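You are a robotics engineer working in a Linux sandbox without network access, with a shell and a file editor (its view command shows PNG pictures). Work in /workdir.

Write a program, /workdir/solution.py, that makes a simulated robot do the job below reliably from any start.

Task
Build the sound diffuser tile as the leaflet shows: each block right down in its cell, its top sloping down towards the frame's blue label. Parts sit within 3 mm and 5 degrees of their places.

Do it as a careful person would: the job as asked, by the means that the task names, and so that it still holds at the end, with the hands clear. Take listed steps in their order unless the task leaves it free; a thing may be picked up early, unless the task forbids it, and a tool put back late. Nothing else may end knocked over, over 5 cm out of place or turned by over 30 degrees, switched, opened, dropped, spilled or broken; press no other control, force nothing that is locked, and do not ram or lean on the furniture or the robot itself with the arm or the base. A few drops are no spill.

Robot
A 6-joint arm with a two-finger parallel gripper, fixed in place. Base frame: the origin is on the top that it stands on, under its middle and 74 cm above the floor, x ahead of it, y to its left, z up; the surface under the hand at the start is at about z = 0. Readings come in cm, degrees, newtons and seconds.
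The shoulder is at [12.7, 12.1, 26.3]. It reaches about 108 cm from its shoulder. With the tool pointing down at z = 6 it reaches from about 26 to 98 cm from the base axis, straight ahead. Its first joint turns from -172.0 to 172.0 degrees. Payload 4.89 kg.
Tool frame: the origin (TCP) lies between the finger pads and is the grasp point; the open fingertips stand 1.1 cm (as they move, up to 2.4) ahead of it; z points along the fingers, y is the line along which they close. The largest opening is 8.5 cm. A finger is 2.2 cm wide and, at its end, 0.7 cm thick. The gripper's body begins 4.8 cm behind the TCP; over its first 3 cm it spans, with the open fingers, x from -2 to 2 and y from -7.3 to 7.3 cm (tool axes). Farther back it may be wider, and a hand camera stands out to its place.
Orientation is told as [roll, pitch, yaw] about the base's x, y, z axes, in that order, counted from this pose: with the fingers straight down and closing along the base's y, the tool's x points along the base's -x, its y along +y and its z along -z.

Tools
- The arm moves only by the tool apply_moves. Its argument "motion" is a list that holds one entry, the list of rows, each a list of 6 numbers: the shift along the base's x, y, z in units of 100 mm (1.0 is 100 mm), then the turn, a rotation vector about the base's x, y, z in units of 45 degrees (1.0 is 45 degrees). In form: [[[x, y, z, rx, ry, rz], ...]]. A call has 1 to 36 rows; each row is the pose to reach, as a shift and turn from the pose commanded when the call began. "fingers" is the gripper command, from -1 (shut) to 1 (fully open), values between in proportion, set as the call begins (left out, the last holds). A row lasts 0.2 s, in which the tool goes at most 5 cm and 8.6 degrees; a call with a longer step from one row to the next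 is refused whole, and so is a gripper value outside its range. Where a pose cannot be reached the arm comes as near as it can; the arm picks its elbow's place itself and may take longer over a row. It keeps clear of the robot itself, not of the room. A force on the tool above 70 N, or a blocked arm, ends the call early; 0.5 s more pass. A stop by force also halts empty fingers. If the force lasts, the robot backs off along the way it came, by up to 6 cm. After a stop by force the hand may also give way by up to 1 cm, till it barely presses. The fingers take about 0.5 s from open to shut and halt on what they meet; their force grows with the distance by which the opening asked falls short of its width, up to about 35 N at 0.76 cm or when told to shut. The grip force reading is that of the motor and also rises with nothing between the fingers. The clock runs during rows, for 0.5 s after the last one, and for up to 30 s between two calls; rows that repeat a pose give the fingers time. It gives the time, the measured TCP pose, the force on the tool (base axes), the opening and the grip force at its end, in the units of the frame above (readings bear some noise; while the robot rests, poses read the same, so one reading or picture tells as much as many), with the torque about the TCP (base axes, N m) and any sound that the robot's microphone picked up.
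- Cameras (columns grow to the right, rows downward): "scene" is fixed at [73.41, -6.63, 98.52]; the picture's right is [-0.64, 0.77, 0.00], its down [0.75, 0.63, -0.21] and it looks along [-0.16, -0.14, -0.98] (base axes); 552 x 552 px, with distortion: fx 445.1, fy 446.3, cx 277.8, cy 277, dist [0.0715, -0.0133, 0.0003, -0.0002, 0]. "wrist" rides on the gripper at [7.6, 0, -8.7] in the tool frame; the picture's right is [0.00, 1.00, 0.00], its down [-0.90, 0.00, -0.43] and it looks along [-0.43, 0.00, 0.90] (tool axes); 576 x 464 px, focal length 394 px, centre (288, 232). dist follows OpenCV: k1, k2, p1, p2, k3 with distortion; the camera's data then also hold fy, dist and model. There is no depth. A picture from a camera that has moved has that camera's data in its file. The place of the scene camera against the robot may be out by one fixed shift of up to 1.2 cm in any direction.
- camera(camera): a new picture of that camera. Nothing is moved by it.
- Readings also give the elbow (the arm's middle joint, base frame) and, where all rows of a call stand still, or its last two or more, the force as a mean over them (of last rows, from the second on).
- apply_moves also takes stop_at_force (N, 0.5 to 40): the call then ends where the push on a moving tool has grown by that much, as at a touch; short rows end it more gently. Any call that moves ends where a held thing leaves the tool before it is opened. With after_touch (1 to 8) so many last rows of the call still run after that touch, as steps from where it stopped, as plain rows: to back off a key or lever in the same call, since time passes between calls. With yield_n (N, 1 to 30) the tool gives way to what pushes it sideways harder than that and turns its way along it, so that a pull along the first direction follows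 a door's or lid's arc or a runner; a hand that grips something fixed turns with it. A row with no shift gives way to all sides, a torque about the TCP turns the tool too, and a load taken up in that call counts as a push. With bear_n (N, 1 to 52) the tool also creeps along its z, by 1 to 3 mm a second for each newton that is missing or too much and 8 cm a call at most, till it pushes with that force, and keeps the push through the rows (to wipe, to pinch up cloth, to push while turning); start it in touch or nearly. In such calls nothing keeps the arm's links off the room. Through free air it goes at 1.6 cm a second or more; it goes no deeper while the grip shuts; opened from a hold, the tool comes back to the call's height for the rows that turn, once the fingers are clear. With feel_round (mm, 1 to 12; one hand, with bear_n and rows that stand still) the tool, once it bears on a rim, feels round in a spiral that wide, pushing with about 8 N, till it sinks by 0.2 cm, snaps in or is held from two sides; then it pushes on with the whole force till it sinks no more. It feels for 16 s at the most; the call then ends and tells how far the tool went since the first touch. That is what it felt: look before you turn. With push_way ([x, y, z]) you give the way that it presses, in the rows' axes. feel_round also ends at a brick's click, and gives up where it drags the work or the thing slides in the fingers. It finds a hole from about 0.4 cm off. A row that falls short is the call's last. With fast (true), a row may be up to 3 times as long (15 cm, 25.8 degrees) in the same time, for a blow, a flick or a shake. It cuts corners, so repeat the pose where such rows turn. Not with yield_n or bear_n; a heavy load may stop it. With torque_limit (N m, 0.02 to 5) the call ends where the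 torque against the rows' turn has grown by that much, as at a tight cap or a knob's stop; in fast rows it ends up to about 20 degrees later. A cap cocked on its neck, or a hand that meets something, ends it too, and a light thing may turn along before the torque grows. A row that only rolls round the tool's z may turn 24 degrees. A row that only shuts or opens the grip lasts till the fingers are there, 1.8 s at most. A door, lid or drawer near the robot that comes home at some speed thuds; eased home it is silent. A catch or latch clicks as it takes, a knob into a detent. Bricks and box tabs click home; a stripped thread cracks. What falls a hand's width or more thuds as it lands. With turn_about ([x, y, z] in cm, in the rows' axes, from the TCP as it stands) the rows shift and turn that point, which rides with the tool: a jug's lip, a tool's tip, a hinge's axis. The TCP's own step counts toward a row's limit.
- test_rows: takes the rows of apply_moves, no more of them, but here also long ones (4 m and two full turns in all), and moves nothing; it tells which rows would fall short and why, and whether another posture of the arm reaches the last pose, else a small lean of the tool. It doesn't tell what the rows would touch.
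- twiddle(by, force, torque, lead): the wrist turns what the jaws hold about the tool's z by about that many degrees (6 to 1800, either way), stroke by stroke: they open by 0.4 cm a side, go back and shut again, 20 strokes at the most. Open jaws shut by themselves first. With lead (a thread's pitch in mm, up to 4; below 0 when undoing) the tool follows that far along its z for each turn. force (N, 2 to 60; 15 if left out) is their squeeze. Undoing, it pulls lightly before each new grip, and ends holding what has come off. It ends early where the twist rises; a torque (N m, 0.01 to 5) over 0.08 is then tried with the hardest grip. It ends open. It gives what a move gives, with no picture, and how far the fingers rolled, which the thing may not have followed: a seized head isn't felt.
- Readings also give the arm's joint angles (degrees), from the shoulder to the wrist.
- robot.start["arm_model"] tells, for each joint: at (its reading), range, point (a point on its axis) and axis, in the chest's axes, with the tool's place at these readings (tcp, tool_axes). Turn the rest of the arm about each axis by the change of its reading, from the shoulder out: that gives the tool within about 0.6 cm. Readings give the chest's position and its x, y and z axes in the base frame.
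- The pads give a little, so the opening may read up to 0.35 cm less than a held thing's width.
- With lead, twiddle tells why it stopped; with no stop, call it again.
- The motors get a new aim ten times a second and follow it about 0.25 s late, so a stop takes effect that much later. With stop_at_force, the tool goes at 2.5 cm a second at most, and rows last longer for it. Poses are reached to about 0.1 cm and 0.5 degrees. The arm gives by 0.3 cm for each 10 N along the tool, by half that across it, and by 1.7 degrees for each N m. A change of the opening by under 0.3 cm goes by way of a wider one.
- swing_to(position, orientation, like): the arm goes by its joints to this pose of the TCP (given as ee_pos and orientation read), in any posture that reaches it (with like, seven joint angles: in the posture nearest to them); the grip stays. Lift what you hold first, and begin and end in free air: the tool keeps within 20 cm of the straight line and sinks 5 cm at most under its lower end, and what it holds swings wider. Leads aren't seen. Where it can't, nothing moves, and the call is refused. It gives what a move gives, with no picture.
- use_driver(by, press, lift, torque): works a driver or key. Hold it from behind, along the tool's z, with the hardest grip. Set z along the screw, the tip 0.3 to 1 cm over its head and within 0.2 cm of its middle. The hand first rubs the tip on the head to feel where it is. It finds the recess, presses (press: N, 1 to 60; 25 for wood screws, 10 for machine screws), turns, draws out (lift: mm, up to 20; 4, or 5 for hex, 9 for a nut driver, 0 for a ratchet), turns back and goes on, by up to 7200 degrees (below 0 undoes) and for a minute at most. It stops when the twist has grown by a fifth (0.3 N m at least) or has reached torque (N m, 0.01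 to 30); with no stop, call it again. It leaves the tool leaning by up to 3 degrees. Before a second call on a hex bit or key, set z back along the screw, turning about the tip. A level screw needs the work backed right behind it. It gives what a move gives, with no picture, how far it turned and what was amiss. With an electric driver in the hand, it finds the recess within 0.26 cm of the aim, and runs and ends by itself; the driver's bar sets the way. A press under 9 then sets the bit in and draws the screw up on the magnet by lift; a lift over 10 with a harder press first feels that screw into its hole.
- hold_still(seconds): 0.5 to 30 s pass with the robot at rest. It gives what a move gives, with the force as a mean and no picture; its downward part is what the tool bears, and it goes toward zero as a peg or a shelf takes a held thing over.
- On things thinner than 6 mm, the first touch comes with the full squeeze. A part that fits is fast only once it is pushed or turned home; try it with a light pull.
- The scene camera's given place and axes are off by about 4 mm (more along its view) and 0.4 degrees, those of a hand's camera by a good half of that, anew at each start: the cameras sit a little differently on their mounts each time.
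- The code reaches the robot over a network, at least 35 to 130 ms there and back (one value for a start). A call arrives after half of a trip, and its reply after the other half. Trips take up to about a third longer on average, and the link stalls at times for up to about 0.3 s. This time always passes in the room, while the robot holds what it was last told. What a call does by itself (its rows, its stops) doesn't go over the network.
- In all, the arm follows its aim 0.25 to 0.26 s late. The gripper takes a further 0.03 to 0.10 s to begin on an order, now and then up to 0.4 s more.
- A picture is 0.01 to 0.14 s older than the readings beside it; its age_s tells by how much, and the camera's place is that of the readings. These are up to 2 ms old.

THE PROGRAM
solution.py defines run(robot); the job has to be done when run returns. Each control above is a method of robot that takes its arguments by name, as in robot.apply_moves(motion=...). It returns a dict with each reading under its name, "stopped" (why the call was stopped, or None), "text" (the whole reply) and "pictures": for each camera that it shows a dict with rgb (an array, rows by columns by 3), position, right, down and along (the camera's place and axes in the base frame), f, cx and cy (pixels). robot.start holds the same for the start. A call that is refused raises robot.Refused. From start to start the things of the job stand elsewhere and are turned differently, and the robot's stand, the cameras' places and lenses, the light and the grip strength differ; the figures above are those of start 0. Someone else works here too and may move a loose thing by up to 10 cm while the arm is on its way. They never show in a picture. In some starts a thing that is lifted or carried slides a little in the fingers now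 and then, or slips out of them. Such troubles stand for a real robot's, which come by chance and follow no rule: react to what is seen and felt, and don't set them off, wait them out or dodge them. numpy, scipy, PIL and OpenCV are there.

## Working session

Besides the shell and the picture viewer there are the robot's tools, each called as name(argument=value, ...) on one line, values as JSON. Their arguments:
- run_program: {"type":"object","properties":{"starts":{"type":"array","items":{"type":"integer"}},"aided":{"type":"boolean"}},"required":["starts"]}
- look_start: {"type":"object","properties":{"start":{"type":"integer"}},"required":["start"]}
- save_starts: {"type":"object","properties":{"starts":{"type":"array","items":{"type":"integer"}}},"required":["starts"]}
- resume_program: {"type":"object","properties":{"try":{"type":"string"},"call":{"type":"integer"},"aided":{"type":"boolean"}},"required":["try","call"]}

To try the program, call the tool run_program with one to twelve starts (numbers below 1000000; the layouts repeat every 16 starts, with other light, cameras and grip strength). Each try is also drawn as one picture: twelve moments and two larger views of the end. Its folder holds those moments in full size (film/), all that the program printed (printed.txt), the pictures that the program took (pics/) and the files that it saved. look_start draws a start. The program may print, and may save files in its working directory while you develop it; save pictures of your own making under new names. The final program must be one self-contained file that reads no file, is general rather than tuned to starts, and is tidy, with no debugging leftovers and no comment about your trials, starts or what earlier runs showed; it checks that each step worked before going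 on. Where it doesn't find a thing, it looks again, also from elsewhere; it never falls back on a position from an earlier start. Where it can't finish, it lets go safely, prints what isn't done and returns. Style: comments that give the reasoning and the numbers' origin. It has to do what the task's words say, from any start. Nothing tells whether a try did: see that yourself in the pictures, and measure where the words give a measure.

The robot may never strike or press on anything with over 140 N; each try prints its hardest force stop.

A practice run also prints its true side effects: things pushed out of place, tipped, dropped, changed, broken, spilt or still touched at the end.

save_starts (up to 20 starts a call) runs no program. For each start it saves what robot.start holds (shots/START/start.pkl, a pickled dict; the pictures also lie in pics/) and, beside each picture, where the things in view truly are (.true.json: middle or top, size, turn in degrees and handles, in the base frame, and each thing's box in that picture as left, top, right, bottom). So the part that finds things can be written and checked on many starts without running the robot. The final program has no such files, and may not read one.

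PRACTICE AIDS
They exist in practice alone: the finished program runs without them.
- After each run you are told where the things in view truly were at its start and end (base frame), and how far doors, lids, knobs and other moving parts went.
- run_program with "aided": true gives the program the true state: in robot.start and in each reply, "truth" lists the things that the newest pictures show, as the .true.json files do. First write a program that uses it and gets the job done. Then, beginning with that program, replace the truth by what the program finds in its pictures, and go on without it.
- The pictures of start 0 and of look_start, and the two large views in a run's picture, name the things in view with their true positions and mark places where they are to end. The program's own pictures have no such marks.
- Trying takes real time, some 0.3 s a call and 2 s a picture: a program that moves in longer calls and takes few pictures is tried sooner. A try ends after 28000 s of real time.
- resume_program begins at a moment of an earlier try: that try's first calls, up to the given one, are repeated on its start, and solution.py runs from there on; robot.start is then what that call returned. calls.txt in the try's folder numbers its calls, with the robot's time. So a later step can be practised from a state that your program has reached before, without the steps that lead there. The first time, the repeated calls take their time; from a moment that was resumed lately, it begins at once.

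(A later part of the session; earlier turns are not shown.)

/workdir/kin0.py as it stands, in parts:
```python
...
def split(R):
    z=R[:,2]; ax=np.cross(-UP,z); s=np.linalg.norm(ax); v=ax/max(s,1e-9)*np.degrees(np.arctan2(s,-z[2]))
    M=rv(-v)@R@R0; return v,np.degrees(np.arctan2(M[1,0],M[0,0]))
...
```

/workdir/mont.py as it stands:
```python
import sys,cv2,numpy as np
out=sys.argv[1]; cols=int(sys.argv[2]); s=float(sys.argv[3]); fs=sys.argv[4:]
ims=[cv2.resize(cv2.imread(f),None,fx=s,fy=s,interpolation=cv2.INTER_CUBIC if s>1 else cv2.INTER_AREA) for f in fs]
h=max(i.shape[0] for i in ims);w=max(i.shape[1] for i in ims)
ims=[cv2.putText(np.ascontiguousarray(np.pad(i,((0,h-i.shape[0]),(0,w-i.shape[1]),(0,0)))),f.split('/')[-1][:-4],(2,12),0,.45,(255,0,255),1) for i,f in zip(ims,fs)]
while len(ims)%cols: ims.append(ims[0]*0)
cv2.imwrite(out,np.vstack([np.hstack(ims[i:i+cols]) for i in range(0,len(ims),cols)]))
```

run_program(starts=[168,169,170,171,172,173,174,175,176,179,181,185])

```text
start 168: the program ran to its end; ended at 463 s after 193 calls; force stops 0; side effects: none; picture: runs/037_start168/film.png
truly, at the start (base frame, cm): diffuser frame middle [47.6, -36.3, 1.3], turned -65.0 degrees; short diffuser block middle [67.1, -20.7, 2.3], turned -117.0 degrees; short diffuser block middle [14.6, -32.2, 2.3], turned -154.0 degrees; medium diffuser block middle [37.5, -16.1, 3.5], turned -52.0 degrees; medium diffuser block middle [80.0, -28.8, 3.5], turned -170.0 degrees; medium diffuser block middle [30.0, -25.1, 3.5], turned 62.0 degrees; tall diffuser block middle [65.8, -32.6, 4.8], turned -66.0 degrees; tall diffuser block middle [21.7, -40.7, 4.8], turned 18.0 degrees; tall diffuser block middle [68.4, -39.5, 4.8], turned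 -4.0 degrees; tallest diffuser block middle [28.8, -39.7, 6.0], turned -16.0 degrees; tallest diffuser block middle [78.4, -41.7, 6.0], turned 104.0 degrees; leaflet middle [47.5, -57.5, 20.3], turned -178.0 degrees; output valve middle [1.4, -29.0, 5.5], turned 180.0 degrees
truly, at the end (base frame, cm): diffuser frame middle [47.3, -36.4, 1.3], turned -65.0 degrees; short diffuser block middle [50.7, -32.1, 3.4], turned -65.0 degrees; short diffuser block middle [41.8, -36.3, 3.4], turned -65.0 degrees; medium diffuser block middle [48.3, -38.7, 4.6], turned -65.0 degrees; medium diffuser block middle [39.8, -31.8, 4.6], turned -66.0 degrees; medium diffuser block middle [54.8, -41.0, 4.6], turned -65.0 degrees; tall diffuser block middle [48.6, -27.7, 5.9], turned -65.0 degrees; tall diffuser block middle [50.4, -43.1, 5.9], turned -65.0 degrees; tall diffuser block middle [43.9, -40.7, 5.9], turned -65.0 degrees; tallest diffuser block middle [52.7, -36.6, 7.1], turned -65.0 degrees; tallest diffuser block middle [46.3, -34.2, 7.1], turned -65.0 degrees; leaflet middle [47.5, -57.5, 20.3], turned -178.0 degrees
The tile is built.

start 169: the program ran to its end; ended at 543 s after 225 calls; force stops 0; side effects: none; picture: runs/037_start169/film.png
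truly, at the start (base frame, cm): diffuser frame middle [59.4, -38.8, 1.3], turned 80.0 degrees; short diffuser block middle [69.8, -15.6, 2.3], turned -125.0 degrees; short diffuser block middle [30.4, -15.0, 2.3], turned -148.0 degrees; medium diffuser block middle [44.4, -22.6, 3.5], turned 132.0 degrees; medium diffuser block middle [85.3, -24.1, 3.5], turned 122.0 degrees; medium diffuser block middle [41.9, -33.3, 3.5], turned 90.0 degrees; tall diffuser block middle [74.6, -32.7, 4.8], turned -154.0 degrees; tall diffuser block middle [32.2, -43.7, 4.8], turned 87.0 degrees; tall diffuser block middle [78.9, -40.5, 4.8], turned 16.0 degrees; tallest diffuser block middle [41.6, -42.9, 6.0], turned 144.0 degrees; tallest diffuser block middle [90.9, -37.0, 6.0], turned -172.0 degrees; valve shield middle [10.7, -37.5, 2.7], turned 0.0 degrees; output valve middle [11.4, -29.0, 5.5], turned 180.0 degrees; valve shield middle [3.7, -37.5, 2.7], turned 0.0 degrees; rectifier valve middle [5.2, -29.0, 5.7], turned -180.0 degrees; output valve middle [-1.0, -29.0, 5.5], turned 180.0 degrees
truly, at the end (base frame, cm): diffuser frame middle [59.8, -34.9, 1.3], turned 97.0 degrees; short diffuser block middle [55.3, -37.9, 3.4], turned 97.0 degrees; short diffuser block middle [65.0, -36.8, 3.4], turned 96.0 degrees; medium diffuser block middle [59.6, -32.5, 4.6], turned 97.0 degrees; medium diffuser block middle [65.6, -41.7, 4.6], turned 97.0 degrees; medium diffuser block middle [54.2, -28.2, 4.6], turned 97.0 degrees; tall diffuser block middle [64.4, -32.0, 5.9], turned 97.0 degrees; tall diffuser block middle [59.0, -27.7, 5.9], turned 97.0 degrees; tall diffuser block middle [55.9, -42.8, 5.9], turned 97.0 degrees; tallest diffuser block middle [54.8,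 -33.1, 7.1], turned 97.0 degrees; tallest diffuser block middle [60.1, -37.4, 7.1], turned 97.0 degrees; leaflet middle [58.4, -57.4, 20.3], turned -179.0 degrees
The tile is built.

start 170: the program ran to its end; ended at 446 s after 190 calls; force stops 0; side effects: none; picture: runs/037_start170/film.png
truly, at the start (base frame, cm): diffuser frame middle [58.8, -28.1, 1.3], turned 157.0 degrees; short diffuser block middle [78.1, -25.7, 2.3], turned -123.0 degrees; short diffuser block middle [35.7, -11.5, 2.3], turned -175.0 degrees; medium diffuser block middle [48.3, -11.2, 3.5], turned 31.0 degrees; medium diffuser block middle [81.0, -11.9, 3.5], turned 117.0 degrees; medium diffuser block middle [37.6, -21.9, 3.5], turned 92.0 degrees; tall diffuser block middle [81.3, -33.4, 4.8], turned -130.0 degrees; tall diffuser block middle [28.3, -32.1, 4.8], turned -136.0 degrees; tall diffuser block middle [85.2, -44.0, 4.8], turned -10.0 degrees; tallest diffuser block middle [33.1, -48.1, 6.0], turned 179.0 degrees; tallest diffuser block middle [91.3, -23.8, 6.0], turned -58.0 degrees; output valve middle [11.4, -29.0, 5.5], turned 180.0 degrees; small valve middle [8.4, -23.0, 3.9], turned 180.0 degrees; rectifier valve middle [5.2, -29.0, 5.7], turned -180.0 degrees; leaflet middle [59.0, -57.3, 20.3], turned 178.0 degrees; small valve middle [2.2, -23.0, 3.9], turned 180.0 degrees
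truly, at the end (base frame, cm): diffuser frame middle [58.9, -27.8, 1.3], turned 157.0 degrees; short diffuser block middle [59.3, -33.3, 3.4], turned 157.0 degrees; short diffuser block middle [63.0, -24.3, 3.4], turned 157.0 degrees; medium diffuser block middle [50.3, -29.5, 4.6], turned 157.0 degrees; medium diffuser block middle [67.6, -26.2, 4.6], turned 157.0 degrees; medium diffuser block middle [56.7, -26.9, 4.6], turned 157.0 degrees; tall diffuser block middle [63.7, -35.2, 5.9], turned 157.0 degrees; tall diffuser block middle [52.2, -25.0, 5.9], turned 157.0 degrees; tall diffuser block middle [58.5, -22.4, 5.9], turned 157.0 degrees; tallest diffuser block middle [61.2, -28.8, 7.1], turned 157.0 degrees; tallest diffuser block middle [54.8, -31.4, 7.1], turned 157.0 degrees; leaflet middle [59.0, -57.3, 20.3], turned 178.0 degrees
The tile is built.

start 171: the program ran to its end; ended at 563 s after 205 calls; force stops 0; side effects: none; picture: runs/037_start171/film.png
truly, at the start (base frame, cm): diffuser frame middle [55.6, -26.7, 1.3], turned 83.0 degrees; short diffuser block middle [73.5, -19.4, 2.3], turned -97.0 degrees; short diffuser block middle [27.8, -28.7, 2.3], turned -150.0 degrees; medium diffuser block middle [39.5, -23.5, 3.5], turned -21.0 degrees; medium diffuser block middle [84.9, -20.4, 3.5], turned -11.0 degrees; medium diffuser block middle [41.2, -38.4, 3.5], turned 115.0 degrees; tall diffuser block middle [79.9, -31.6, 4.8], turned 165.0 degrees; tall diffuser block middle [18.5, -25.2, 4.8], turned 102.0 degrees; tall diffuser block middle [72.9, -40.9, 4.8], turned -11.0 degrees; tallest diffuser block middle [29.9, -42.0, 6.0], turned -1.0 degrees; tallest diffuser block middle [89.3, -29.5, 6.0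], turned -74.0 degrees
truly, at the end (base frame, cm): diffuser frame middle [56.0, -26.7, 1.3], turned 84.0 degrees; short diffuser block middle [50.9, -28.7, 3.4], turned 84.0 degrees; short diffuser block middle [60.6, -29.6, 3.4], turned 84.0 degrees; medium diffuser block middle [51.8, -19.0, 4.6], turned 84.0 degrees; medium diffuser block middle [60.1, -34.5, 4.6], turned 84.0 degrees; medium diffuser block middle [56.2, -24.3, 4.6], turned 84.0 degrees; tall diffuser block middle [61.1, -24.8, 5.9], turned 84.0 degrees; tall diffuser block middle [56.7, -19.4, 5.9], turned 84.0 degrees; tall diffuser block middle [50.4, -33.5, 5.9], turned 84.0 degrees; tallest diffuser block middle [51.4, -23.8, 7.1], turned 84.0 degrees; tallest diffuser block middle [55.7, -29.2, 7.1], turned 84.0 degrees; leaflet middle [58.2, -57.6, 20.3], turned 180.0 degrees
The tile is built.

start 172: the program ran to its end; ended at 639 s after 252 calls; force stops 0; side effects: none; picture: runs/037_start172/film.png
truly, at the start (base frame, cm): diffuser frame middle [52.0, -33.6, 1.3], turned 170.0 degrees; short diffuser block middle [70.5, -22.7, 2.3], turned -113.0 degrees; short diffuser block middle [29.2, -19.7, 2.3], turned -177.0 degrees; medium diffuser block middle [38.8, -16.4, 3.5], turned 23.0 degrees; medium diffuser block middle [85.7, -10.0, 3.5], turned 99.0 degrees; medium diffuser block middle [31.6, -30.4, 3.5], turned 85.0 degrees; tall diffuser block middle [72.9, -33.7, 4.8], turned 163.0 degrees; tall diffuser block middle [22.2, -37.1, 4.8], turned -105.0 degrees; tall diffuser block middle [75.0, -41.2, 4.8], turned -21.0 degrees; tallest diffuser block middle [31.2, -40.5, 6.0], turned 66.0 degrees; tallest diffuser block middle [87.3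, -44.3, 6.0], turned 137.0 degrees; output valve middle [6.4, -29.0, 5.5], turned 180.0 degrees; leaflet middle [53.0, -57.4, 20.3], turned 180.0 degrees; valve shield middle [5.7, -37.5, 2.7], turned 0.0 degrees; valve rack middle [-1.3, -26.0, 0.9], turned 180.0 degrees
truly, at the end (base frame, cm): diffuser frame middle [52.2, -33.5, 1.3], turned 171.0 degrees; short diffuser block middle [55.5, -29.1, 3.4], turned 171.0 degrees; short diffuser block middle [53.8, -38.7, 3.4], turned 170.0 degrees; medium diffuser block middle [44.2, -37.2, 4.6], turned 171.0 degrees; medium diffuser block middle [60.3, -29.9, 4.6], turned 171.0 degrees; medium diffuser block middle [49.9, -33.2, 4.6], turned 171.0 degrees; tall diffuser block middle [58.7, -39.6, 5.9], turned 171.0 degrees; tall diffuser block middle [45.0, -32.3, 5.9], turned 170.0 degrees; tall diffuser block middle [50.6, -28.3, 5.9], turned 171.0 degrees; tallest diffuser block middle [49.1, -37.9, 7.1], turned 171.0 degrees; tallest diffuser block middle [54.6, -34.0, 7.1], turned 171.0 degrees; leaflet middle [53.0, -57.4, 20.3], turned 180.0 degrees
Looking again: a yellow block is not where it was.
Looking again: the arm was stopped on its way.
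Looking again: the block was lost in lifting it.
The tile is built.

start 173: the program ran to its end; ended at 579 s after 245 calls; force stops 0; side effects: none; picture: runs/037_start173/film.png
truly, at the start (base frame, cm): diffuser frame middle [55.8, -31.9, 1.3], turned 173.0 degrees; short diffuser block middle [80.9, -24.4, 2.3], turned -67.0 degrees; short diffuser block middle [28.1, -34.9, 2.3], turned 154.0 degrees; medium diffuser block middle [37.4, -20.2, 3.5], turned -4.0 degrees; medium diffuser block middle [82.8, -16.1, 3.5], turned 91.0 degrees; medium diffuser block middle [38.9, -30.8, 3.5], turned 87.0 degrees; tall diffuser block middle [76.7, -34.9, 4.8], turned 4.0 degrees; tall diffuser block middle [22.7, -22.9, 4.8], turned -164.0 degrees; tall diffuser block middle [76.3, -41.7, 4.8], turned -24.0 degrees; tallest diffuser block middle [38.8, -41.3, 6.0], turned -129.0 degrees; tallest diffuser block middle [96.2, -36.1, 6.0], turned 154.0 degrees
truly, at the end (base frame, cm): diffuser frame middle [55.8, -31.8, 1.3], turned 173.0 degrees; short diffuser block middle [58.9, -27.3, 3.4], turned 173.0 degrees; short diffuser block middle [57.7, -37.0, 3.4], turned 173.0 degrees; medium diffuser block middle [53.4, -31.5, 4.6], turned 173.0 degrees; medium diffuser block middle [63.7, -27.8, 4.6], turned 173.0 degrees; medium diffuser block middle [48.0, -35.8, 4.6], turned 173.0 degrees; tall diffuser block middle [62.6, -37.5, 5.9], turned 173.0 degrees; tall diffuser block middle [48.6, -31.0, 5.9], turned 173.0 degrees; tall diffuser block middle [54.0, -26.7, 5.9], turned 173.0 degrees; tallest diffuser block middle [52.8, -36.4, 7.1], turned 173.0 degrees; tallest diffuser block middle [58.2, -32.1, 7.1], turned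 173.0 degrees; leaflet middle [58.4, -58.3, 20.3], turned -179.0 degrees
Looking again: the block was lost in lifting it.
Looking again: the block slipped out.
The tile is built.

start 174: the program ran to its end; ended at 591 s after 230 calls; force stops 0; side effects: none; picture: runs/037_start174/film.png
truly, at the start (base frame, cm): diffuser frame middle [23.0, 63.2, 1.3], turned -89.0 degrees; short diffuser block middle [13.4, 83.3, 2.3], turned -18.0 degrees; short diffuser block middle [7.6, 37.7, 2.3], turned -114.0 degrees; medium diffuser block middle [15.4, 47.8, 3.5], turned 97.0 degrees; medium diffuser block middle [24.2, 89.5, 3.5], turned 139.0 degrees; medium diffuser block middle [34.1, 47.6, 3.5], turned 168.0 degrees; tall diffuser block middle [27.2, 80.3, 4.8], turned -13.0 degrees; tall diffuser block middle [26.6, 36.4, 4.8], turned 152.0 degrees; tall diffuser block middle [38.5, 86.8, 4.8], turned 165.0 degrees; tallest diffuser block middle [37.3, 35.1, 6.0], turned -150.0 degrees; tallest diffuser block middle [33.6, 95.3, 6.0], turned -132.0 degrees
truly, at the end (base frame, cm): diffuser frame middle [22.7, 63.3, 1.3], turned -89.0 degrees; short diffuser block middle [27.5, 65.8, 3.4], turned -90.0 degrees; short diffuser block middle [17.8, 65.6, 3.4], turned -89.0 degrees; medium diffuser block middle [27.6, 56.0, 4.6], turned -89.0 degrees; medium diffuser block middle [17.8, 70.6, 4.6], turned -89.0 degrees; medium diffuser block middle [22.7, 60.9, 4.6], turned -89.0 degrees; tall diffuser block middle [27.4, 70.7, 5.9], turned -89.0 degrees; tall diffuser block middle [17.8, 60.8, 5.9], turned -89.0 degrees; tall diffuser block middle [22.8, 55.9, 5.9], turned -89.0 degrees; tallest diffuser block middle [27.6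, 60.9, 7.1], turned -89.0 degrees; tallest diffuser block middle [22.6, 65.7, 7.1], turned -89.0 degrees; leaflet middle [52.4, 63.0, 20.3], turned -90.0 degrees
The tile is built.

start 175: the program ran to its end; ended at 485 s after 203 calls; force stops 0; side effects: none; picture: runs/037_start175/film.png
truly, at the start (base frame, cm): diffuser frame middle [61.9, -36.7, 1.3], turned 173.0 degrees; short diffuser block middle [73.1, -13.6, 2.3], turned -92.0 degrees; short diffuser block middle [33.9, -16.0, 2.3], turned 156.0 degrees; medium diffuser block middle [43.8, -23.3, 3.5], turned 110.0 degrees; medium diffuser block middle [85.4, -11.3, 3.5], turned 31.0 degrees; medium diffuser block middle [41.1, -32.5, 3.5], turned 100.0 degrees; tall diffuser block middle [69.8, -20.6, 4.8], turned -161.0 degrees; tall diffuser block middle [33.4, -31.6, 4.8], turned 113.0 degrees; tall diffuser block middle [88.2, -38.2, 4.8], turned 83.0 degrees; tallest diffuser block middle [37.6, -39.5, 6.0], turned -173.0 degrees; tallest diffuser block middle [89.9, -24.0, 6.0], turned -156.0 degrees
truly, at the end (base frame, cm): diffuser frame middle [61.9, -36.6, 1.3], turned 173.0 degrees; short diffuser block middle [64.9, -32.0, 3.4], turned 174.0 degrees; short diffuser block middle [63.8, -41.7, 3.4], turned 173.0 degrees; medium diffuser block middle [59.5, -36.3, 4.6], turned 173.0 degrees; medium diffuser block middle [69.8, -32.5, 4.6], turned 173.0 degrees; medium diffuser block middle [54.1, -40.6, 4.6], turned 173.0 degrees; tall diffuser block middle [68.7, -42.3, 5.9], turned 174.0 degrees; tall diffuser block middle [54.7, -35.8, 5.9], turned 173.0 degrees; tall diffuser block middle [60.1, -31.4, 5.9], turned 173.0 degrees; tallest diffuser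 block middle [59.0, -41.2, 7.1], turned 174.0 degrees; tallest diffuser block middle [64.4, -36.9, 7.1], turned 173.0 degrees; leaflet middle [63.5, -57.6, 20.3], turned -179.0 degrees
The tile is built.

start 176: the program ran to its end; ended at 452 s after 192 calls; force stops 0; side effects: none; picture: runs/037_start176/film.png
truly, at the start (base frame, cm): diffuser frame middle [61.9, -28.7, 1.3], turned 178.0 degrees; short diffuser block middle [81.6, -28.3, 2.3], turned -55.0 degrees; short diffuser block middle [33.1, -18.1, 2.3], turned -162.0 degrees; medium diffuser block middle [46.2, -17.1, 3.5], turned 7.0 degrees; medium diffuser block middle [77.6, -12.1, 3.5], turned 60.0 degrees; medium diffuser block middle [45.9, -42.9, 3.5], turned 83.0 degrees; tall diffuser block middle [80.0, -42.1, 4.8], turned -92.0 degrees; tall diffuser block middle [24.5, -27.3, 4.8], turned 172.0 degrees; tall diffuser block middle [90.3, -33.4, 4.8], turned -40.0 degrees; tallest diffuser block middle [34.1, -31.4, 6.0], turned 173.0 degrees; tallest diffuser block middle [92.3, -23.9, 6.0], turned 81.0 degrees
truly, at the end (base frame, cm): diffuser frame middle [61.9, -28.4, 1.3], turned 178.0 degrees; short diffuser block middle [64.2, -33.4, 3.4], turned 178.0 degrees; short diffuser block middle [64.6, -23.6, 3.4], turned 178.0 degrees; medium diffuser block middle [54.4, -33.0, 4.6], turned 178.0 degrees; medium diffuser block middle [69.4, -23.9, 4.6], turned 178.0 degrees; medium diffuser block middle [59.5, -28.3, 4.6], turned 178.0 degrees; tall diffuser block middle [69.1, -33.6, 5.9], turned 178.0 degrees; tall diffuser block middle [54.6, -28.1, 5.9], turned 178.0 degrees; tall diffuser block middle [59.7, -23.5, 5.9], turned 178.0 degrees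; tallest diffuser block middle [59.3, -33.2, 7.1], turned 178.0 degrees; tallest diffuser block middle [64.4, -28.5, 7.1], turned 178.0 degrees; leaflet middle [63.2, -57.2, 20.3], turned -179.0 degrees
The tile is built.

start 179: the program ran to its end; ended at 580 s after 243 calls; force stops 0; side effects: none; picture: runs/037_start179/film.png
truly, at the start (base frame, cm): diffuser frame middle [14.2, -57.0, 1.3], turned 137.0 degrees; short diffuser block middle [32.7, -41.3, 2.3], turned -113.0 degrees; short diffuser block middle [10.4, -30.5, 2.3], turned 104.0 degrees; medium diffuser block middle [24.1, -31.8, 3.5], turned -51.0 degrees; medium diffuser block middle [42.3, -65.6, 3.5], turned 0.0 degrees; medium diffuser block middle [4.0, -35.0, 3.5], turned 58.0 degrees; tall diffuser block middle [27.3, -65.9, 4.8], turned 134.0 degrees; tall diffuser block middle [31.8, -71.9, 4.8], turned 36.0 degrees; tallest diffuser block middle [32.3, -80.8, 6.0], turned -38.0 degrees; leaflet middle [-2.2, -71.5, 20.3], turned 135.0 degrees
truly, at the end (base frame, cm): diffuser frame middle [14.4, -56.9, 1.3], turned 137.0 degrees; short diffuser block middle [12.8, -62.1, 3.4], turned 137.0 degrees; short diffuser block middle [19.5, -55.0, 3.4], turned 137.0 degrees; medium diffuser block middle [12.6, -55.2, 4.6], turned 137.0 degrees; medium diffuser block middle [23.1, -58.4, 4.6], turned 137.0 degrees; medium diffuser block middle [5.7, -55.4, 4.6], turned 137.0 degrees; tall diffuser block middle [16.4, -65.5, 5.9], turned 137.0 degrees; tall diffuser block middle [9.1, -51.9, 5.9], turned 137.0 degrees; tall diffuser block middle [16.0, -51.7, 5.9], turned 137.0 degrees; tallest diffuser block middle [16.2, -58.6, 7.1], turned 137.0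 degrees; tallest diffuser block middle [9.3, -58.8, 7.1], turned 136.0 degrees; leaflet middle [-2.2, -71.5, 20.3], turned 135.0 degrees
The tile is built.

start 181: the program ran to its end; ended at 1007 s after 387 calls; force stops 0; side effects: none; picture: runs/037_start181/film.png
truly, at the start (base frame, cm): diffuser frame middle [55.8, -41.3, 1.3], turned 3.0 degrees; short diffuser block middle [81.8, -24.9, 2.3], turned -120.0 degrees; short diffuser block middle [30.4, -24.1, 2.3], turned 167.0 degrees; medium diffuser block middle [47.9, -19.9, 3.5], turned 41.0 degrees; medium diffuser block middle [85.9, -8.2, 3.5], turned 95.0 degrees; medium diffuser block middle [39.7, -23.9, 3.5], turned 75.0 degrees; tall diffuser block middle [72.7, -33.5, 4.8], turned 44.0 degrees; tall diffuser block middle [26.7, -33.6, 4.8], turned 161.0 degrees; tall diffuser block middle [81.2, -42.5, 4.8], turned 42.0 degrees; tallest diffuser block middle [32.6, -46.3, 6.0], turned 20.0 degrees; tallest diffuser block middle [89.3, -40.3, 6.0], turned -60.0 degrees; valve shield middle [10.7, -37.5, 2.7], turned 0.0 degrees; leaflet middle [58.0, -57.4, 20.3], turned -180.0 degrees; output valve middle [11.4, -29.0, 5.5], turned -180.0 degrees; valve shield middle [3.7, -37.5, 2.7], turned 0.0 degrees; rectifier valve middle [5.2, -29.0, 5.7], turned -180.0 degrees
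truly, at the end (base frame, cm): diffuser frame middle [55.4, -38.0, 1.3], turned -5.0 degrees; short diffuser block middle [53.4, -32.9, 3.4], turned -5.0 degrees; short diffuser block middle [52.5, -42.6, 3.4], turned -5.0 degrees; medium diffuser block middle [63.2, -33.8, 4.6], turned -5.0 degrees; medium diffuser block middle [47.6, -42.1, 4.6], turned -5.0 degrees; medium diffuser block middle [57.8, -38.2, 4.6], turned -5.0 degrees; tall diffuser block middle [48.6, -32.4, 5.9], turned -6.0 degrees; tall diffuser block middle [62.7, -38.6, 5.9], turned -5.0 degrees; tall diffuser block middle [57.4, -43.0, 5.9], turned -5.0 degrees; tallest diffuser block middle [58.3, -33.3, 7.1], turned -6.0 degrees; tallest diffuser block middle [52.9, -37.7, 7.1], turned -5.0 degrees; leaflet middle [58.0, -57.4, 20.3], turned -180.0 degrees
Looking again: the block slipped out.
Looking again: a yellow block is not where it was.
Looking again: the block slipped out.
Looking again: a white block is not where it was.
Looking again: the frame can't be found.
The tile is built.

start 185: the program ran to its end; ended at 547 s after 226 calls; force stops 0; side effects: none; picture: runs/037_start185/film.png
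truly, at the start (base frame, cm): diffuser frame middle [59.4, -38.8, 1.3], turned 80.0 degrees; short diffuser block middle [69.8, -15.6, 2.3], turned -125.0 degrees; short diffuser block middle [30.4, -15.0, 2.3], turned -148.0 degrees; medium diffuser block middle [44.4, -22.6, 3.5], turned 132.0 degrees; medium diffuser block middle [85.3, -24.1, 3.5], turned 122.0 degrees; medium diffuser block middle [41.9, -33.3, 3.5], turned 90.0 degrees; tall diffuser block middle [74.6, -32.7, 4.8], turned -154.0 degrees; tall diffuser block middle [32.2, -43.7, 4.8], turned 87.0 degrees; tall diffuser block middle [78.9, -40.5, 4.8], turned 16.0 degrees; tallest diffuser block middle [41.6, -42.9, 6.0], turned 144.0 degrees; tallest diffuser block middle [90.9, -37.0, 6.0], turned -172.0 degrees; leaflet middle [58.4, -57.4, 20.3], turned -179.0 degrees; valve shield middle [10.7, -37.5, 2.7], turned 0.0 degrees; output valve middle [11.4, -29.0, 5.5], turned 180.0 degrees
truly, at the end (base frame, cm): diffuser frame middle [59.6, -34.4, 1.3], turned 96.0 degrees; short diffuser block middle [55.1, -37.4, 3.4], turned 96.0 degrees; short diffuser block middle [64.7, -36.3, 3.4], turned 96.0 degrees; medium diffuser block middle [59.4, -31.9, 4.6], turned 96.0 degrees; medium diffuser block middle [65.3, -41.2, 4.6], turned 97.0 degrees; medium diffuser block middle [54.0, -27.7, 4.6], turned 96.0 degrees; tall diffuser block middle [64.2, -31.5, 5.9], turned 96.0 degrees; tall diffuser block middle [58.8, -27.1, 5.9], turned 96.0 degrees; tall diffuser block middle [55.6, -42.2, 5.9], turned 97.0 degrees; tallest diffuser block middle [54.5, -32.5, 7.1], turned 96.0 degrees; tallest diffuser block middle [59.9, -36.8, 7.1], turned 96.0 degrees; leaflet middle [58.4,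 -57.4, 20.3], turned -179.0 degrees
The tile is built.
```

View /workdir/runs/036_start163/film.png

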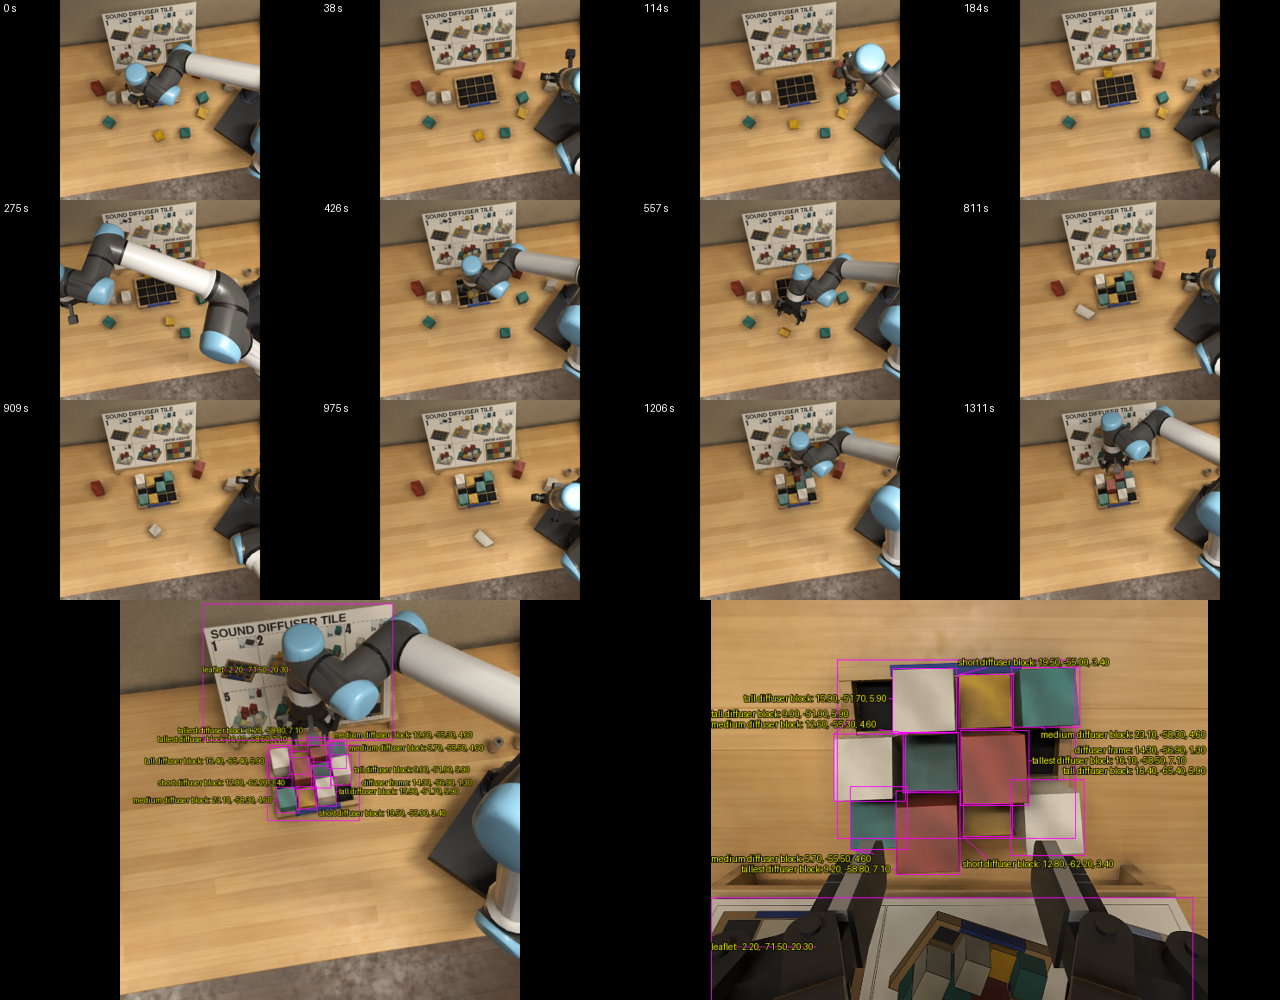

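```bash
cd /workdir; cat > chk.py <<'E'
import numpy as np,sys
# per line: start | frame x y yaw | y y t t t w w w r r as x y z yaw (true end states as reported)
D="""160|62.1 -28.4 178|64.4 -33.3 3.4 178 64.8 -23.5 3.4 178 54.6 -33.0 4.6 178 69.6 -23.7 4.6 178 59.7 -28.3 4.6 178 69.3 -33.5 5.9 178 54.8 -28.1 5.9 178 59.9 -23.4 5.9 178 59.5 -33.1 7.1 178 64.6 -28.4 7.1 178
161|57.9 -34.4 162|58.7 -39.7 3.4 162 61.7 -30.4 3.4 162 49.4 -36.7 4.6 162 66.4 -31.9 4.6 162 55.6 -33.6 4.6 162 63.4 -41.2 5.9 162 57.1 -28.9 5.9 162 50.9 -32.1 5.9 162 54.1 -38.2 7.1 162 60.2 -35.1 7.1 162
162|55.4 -33.0 175|58.3 -28.4 3.4 175 57.4 -38.1 3.4 175 47.7 -37.4 4.6 176 63.1 -28.8 4.6 175 52.9 -32.8 4.6 175 62.3 -38.5 5.9 175 53.3 -27.9 5.9 175 48.1 -32.4 5.9 175 52.6 -37.7 7.1 175 57.8 -33.2 7.1 175
163|14.3 -56.9 137|12.8 -62.2 3.4 137 19.5 -55.0 3.4 137 12.6 -55.3 4.6 137 23.1 -58.3 4.6 137 5.7 -55.5 4.6 137 16.4 -65.4 5.9 137 9.0 -51.9 5.9 137 15.9 -51.7 5.9 137 16.1 -58.5 7.1 137 9.2 -58.8 7.1 138
164|34.8 -42.5 -177|37.4 -47.2 3.4 -177 37.0 -37.5 3.4 -177 41.8 -37.3 4.6 -177 32.4 -42.6 4.6 -177 27.7 -47.7 4.6 -177 42.3 -47.0 5.9 -177 32.1 -37.7 5.9 -177 27.5 -42.8 5.9 -177 32.5 -47.5 7.1 -178 37.2 -42.4 7.1 -177
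165|55.8 -38.1 -5|53.0 -42.8 3.4 -5 53.7 -33.1 3.4 -5 48.1 -42.4 4.6 -5 58.2 -38.4 4.6 -5 63.5 -33.9 4.6 -5 48.9 -32.7 5.9 -5 57.8 -43.2 5.9 -5 63.1 -38.7 5.9 -5 58.6 -33.4 7.1 -5 53.4 -38.0 7.1 -5
166|68.2 -34.0 28|63.8 -30.8 3.4 28 68.4 -39.5 3.4 28 72.4 -26.3 4.6 28 64.1 -41.7 4.6 28 70.4 -32.9 4.6 28 72.7 -37.1 5.9 28 74.7 -30.6 5.9 28 59.5 -33.1 5.9 28 68.1 -28.6 7.1 28 66.1 -35.2 7.1 28
167|67.2 -33.9 -82|71.7 -30.8 3.4 -82 62.0 -32.2 3.4 -82 67.6 -36.3 4.6 -82 61.4 -27.3 4.6 -82 73.1 -40.5 4.6 -82 71.0 -26.0 5.9 -82 62.8 -37.0 5.9 -82 68.3 -41.2 5.9 -82 72.4 -35.6 7.1 -82 66.9 -31.4 7.1 -82
168|47.3 -36.4 -65|50.7 -32.1 3.4 -65 41.8 -36.3 3.4 -65 48.3 -38.7 4.6 -65 39.8 -31.8 4.6 -66 54.8 -41.0 4.6 -65 48.6 -27.7 5.9 -65 50.4 -43.1 5.9 -65 43.9 -40.7 5.9 -65 52.7 -36.6 7.1 -65 46.3 -34.2 7.1 -65
169|59.8 -34.9 97|55.3 -37.9 3.4 97 65.0 -36.8 3.4 96 59.6 -32.5 4.6 97 65.6 -41.7 4.6 97 54.2 -28.2 4.6 97 64.4 -32.0 5.9 97 59.0 -27.7 5.9 97 55.9 -42.8 5.9 97 54.8 -33.1 7.1 97 60.1 -37.4 7.1 97
170|58.9 -27.8 157|59.3 -33.3 3.4 157 63.0 -24.3 3.4 157 50.3 -29.5 4.6 157 67.6 -26.2 4.6 157 56.7 -26.9 4.6 157 63.7 -35.2 5.9 157 52.2 -25.0 5.9 157 58.5 -22.4 5.9 157 61.2 -28.8 7.1 157 54.8 -31.4 7.1 157
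171|56.0 -26.7 84|50.9 -28.7 3.4 84 60.6 -29.6 3.4 84 51.8 -19.0 4.6 84 60.1 -34.5 4.6 84 56.2 -24.3 4.6 84 61.1 -24.8 5.9 84 56.7 -19.4 5.9 84 50.4 -33.5 5.9 84 51.4 -23.8 7.1 84 55.7 -29.2 7.1 84
172|52.2 -33.5 171|55.5 -29.1 3.4 171 53.8 -38.7 3.4 170 44.2 -37.2 4.6 171 60.3 -29.9 4.6 171 49.9 -33.2 4.6 171 58.7 -39.6 5.9 171 45.0 -32.3 5.9 170 50.6 -28.3 5.9 171 49.1 -37.9 7.1 171 54.6 -34.0 7.1 171
173|55.8 -31.8 173|58.9 -27.3 3.4 173 57.7 -37.0 3.4 173 53.4 -31.5 4.6 173 63.7 -27.8 4.6 173 48.0 -35.8 4.6 173 62.6 -37.5 5.9 173 48.6 -31.0 5.9 173 54.0 -26.7 5.9 173 52.8 -36.4 7.1 173 58.2 -32.1 7.1 173
174|22.7 63.3 -89|27.5 65.8 3.4 -90 17.8 65.6 3.4 -89 27.6 56.0 4.6 -89 17.8 70.6 4.6 -89 22.7 60.9 4.6 -89 27.4 70.7 5.9 -89 17.8 60.8 5.9 -89 22.8 55.9 5.9 -89 27.6 60.9 7.1 -89 22.6 65.7 7.1 -89
175|61.9 -36.6 173|64.9 -32.0 3.4 174 63.8 -41.7 3.4 173 59.5 -36.3 4.6 173 69.8 -32.5 4.6 173 54.1 -40.6 4.6 173 68.7 -42.3 5.9 174 54.7 -35.8 5.9 173 60.1 -31.4 5.9 173 59.0 -41.2 7.1 174 64.4 -36.9 7.1 173
176|61.9 -28.4 178|64.2 -33.4 3.4 178 64.6 -23.6 3.4 178 54.4 -33.0 4.6 178 69.4 -23.9 4.6 178 59.5 -28.3 4.6 178 69.1 -33.6 5.9 178 54.6 -28.1 5.9 178 59.7 -23.5 5.9 178 59.3 -33.2 7.1 178 64.4 -28.5 7.1 178
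179|14.4 -56.9 137|12.8 -62.1 3.4 137 19.5 -55.0 3.4 137 12.6 -55.2 4.6 137 23.1 -58.4 4.6 137 5.7 -55.4 4.6 137 16.4 -65.5 5.9 137 9.1 -51.9 5.9 137 16.0 -51.7 5.9 137 16.2 -58.6 7.1 137 9.3 -58.8 7.1 136
181|55.4 -38.0 -5|53.4 -32.9 3.4 -5 52.5 -42.6 3.4 -5 63.2 -33.8 4.6 -5 47.6 -42.1 4.6 -5 57.8 -38.2 4.6 -5 48.6 -32.4 5.9 -6 62.7 -38.6 5.9 -5 57.4 -43.0 5.9 -5 58.3 -33.3 7.1 -6 52.9 -37.7 7.1 -5
185|59.6 -34.4 96|55.1 -37.4 3.4 96 64.7 -36.3 3.4 96 59.4 -31.9 4.6 96 65.3 -41.2 4.6 97 54.0 -27.7 4.6 96 64.2 -31.5 5.9 96 58.8 -27.1 5.9 96 55.6 -42.2 5.9 97 54.5 -32.5 7.1 96 59.9 -36.8 7.1 96"""
Z=dict(y=3.4,t=4.6,w=5.9,r=7.1)
for l in D.split('\n'):
    s,f,b=l.split('|'); x,y,a=map(float,f.split()); b=np.array(b.split(),float).reshape(10,4)
    c,n=np.cos(np.radians(a)),np.sin(np.radians(a)); loc=(b[:,:2]-(x,y))@np.array([[c,-n],[n,c]])
    col=np.round(loc[:,0]/4.87+1.5).astype(int); row=np.round(1-loc[:,1]/4.87).astype(int)
    m=['-']*12
    for k,r,q in zip('yytttwwwrr',row,col): m[4*r+q]=k
    err=np.hypot(loc[:,0]-(col-1.5)*4.87,loc[:,1]-(1-row)*4.87).max()
    print(s,''.join(m)=='wyrt-rtwtyw-',f'off {10*err:.1f} mm',f"z {abs(b[:,2]-[Z[k] for k in 'yytttwwwrr']).max():.1f}",f'turn {abs((b[:,3]-a+180)%360-180).max():.0f}')
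E
python chk.py; cat runs/03[67]*/printed.txt | sort | uniq -c; cat pics_at.py; ls runs/037_start172/film runs/037_start181/film
```

```text
160 True off 1.5 mm z 0.0 turn 0
161 True off 1.3 mm z 0.0 turn 0
162 True off 1.9 mm z 0.0 turn 1
163 True off 1.4 mm z 0.0 turn 1
164 True off 1.2 mm z 0.0 turn 1
165 True off 1.2 mm z 0.0 turn 0
166 True off 0.9 mm z 0.0 turn 0
167 True off 1.1 mm z 0.0 turn 0
168 True off 1.0 mm z 0.0 turn 1
169 True off 1.6 mm z 0.0 turn 1
170 True off 0.9 mm z 0.0 turn 0
171 True off 1.4 mm z 0.0 turn 0
172 True off 1.5 mm z 0.0 turn 1
173 True off 1.4 mm z 0.0 turn 0
174 True off 1.3 mm z 0.0 turn 1
175 True off 1.7 mm z 0.0 turn 1
176 True off 1.2 mm z 0.0 turn 0
179 True off 0.9 mm z 0.0 turn 1
181 True off 1.5 mm z 0.0 turn 1
185 True off 1.1 mm z 0.0 turn 1
      1 Looking again: a white block is not where it was.
      4 Looking again: a yellow block is not where it was.
      1 Looking again: the arm was stopped on its way.
      1 Looking again: the block in the fingers can't be made out.
     12 Looking again: the block slipped out.
      3 Looking again: the block was lost in lifting it.
      1 Looking again: the frame can't be found.
     20 The tile is built.
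import sys,re,glob
# pictures of a run taken between two robot times
def pics_at(run,t0,t1):
    calls=[l.split() for l in open(f'/workdir/runs/{run}/calls.txt')]
    cams=[float(c[1]) for c in calls if c[-1]=='camera']
    fs=sorted(glob.glob(f'/workdir/runs/{run}/pics/*.png'),key=lambda f:int(f.split('/')[-1].split('_')[0]))
    fs=[f for f in fs if int(f.split('/')[-1].split('_')[0])>0]
    fs=fs[len(fs)-len(cams):]
    return [f for f,t in zip(fs,cams) if t0<=t<=t1]
if __name__=='__main__': print(' '.join(pics_at(sys.argv[1],float(sys.argv[2]),float(sys.argv[3]))))
runs/037_start172/film:
00_0s.png
01_28s.png
02_43s.png
03_90s.png
04_138s.png
05_177s.png
06_240s.png
07_289s.png
08_364s.png
09_434s.png
10_521s.png
11_639s.png

runs/037_start181/film:
00_0s.png
01_43s.png
02_107s.png
03_181s.png
04_295s.png
05_414s.png
06_634s.png
07_668s.png
08_800s.png
09_833s.png
10_855s.png
11_1007s.png
```

View /workdir/runs/037_start181/film.png

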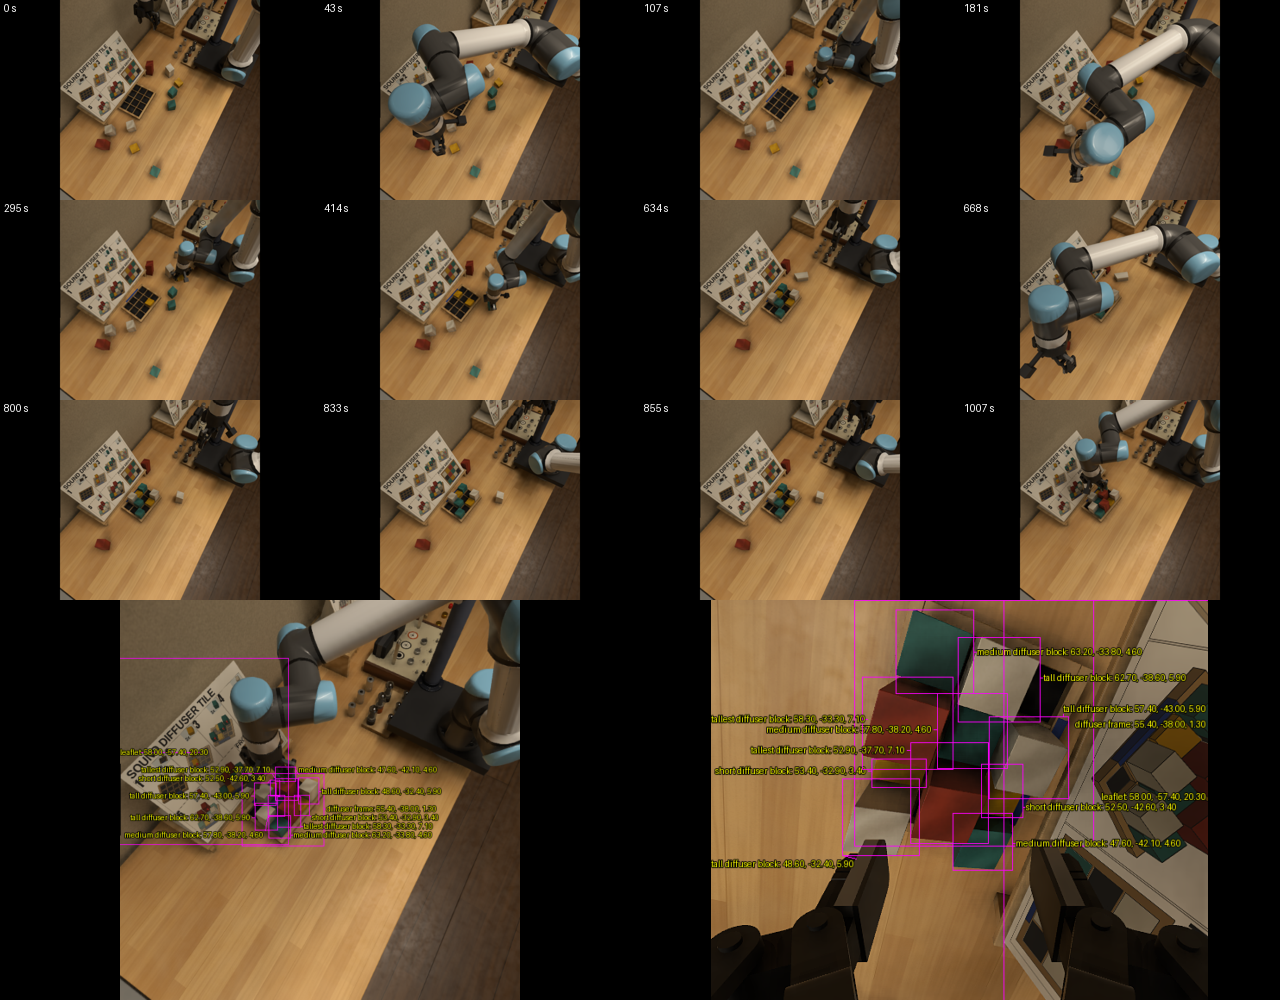

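```bash
cd /workdir; python pics_at.py 037_start181 780 900 | tr ' ' '\n' | sed 's/.*\///' | tr '\n' ' '; python mont.py v/a.png 4 0.62 $(python pics_at.py 037_start181 790 880 | tr ' ' '\n' | grep wrist | head -12)
```

```text
328_wrist.png 333_wrist.png 339_wrist.png 340_scene.png 342_wrist.png 344_wrist.png 345_scene.png 348_wrist.png 349_scene.png 351_wrist.png 354_wrist.png 355_scene.png 358_wrist.png 359_scene.png 361_wrist.png 363_wrist.png 364_scene.png 367_wrist.png 368_scene.png 370_wrist.png 372_wrist.png 373_scene.png 375_wrist.png 378_wrist.png 383_wrist.png 
```

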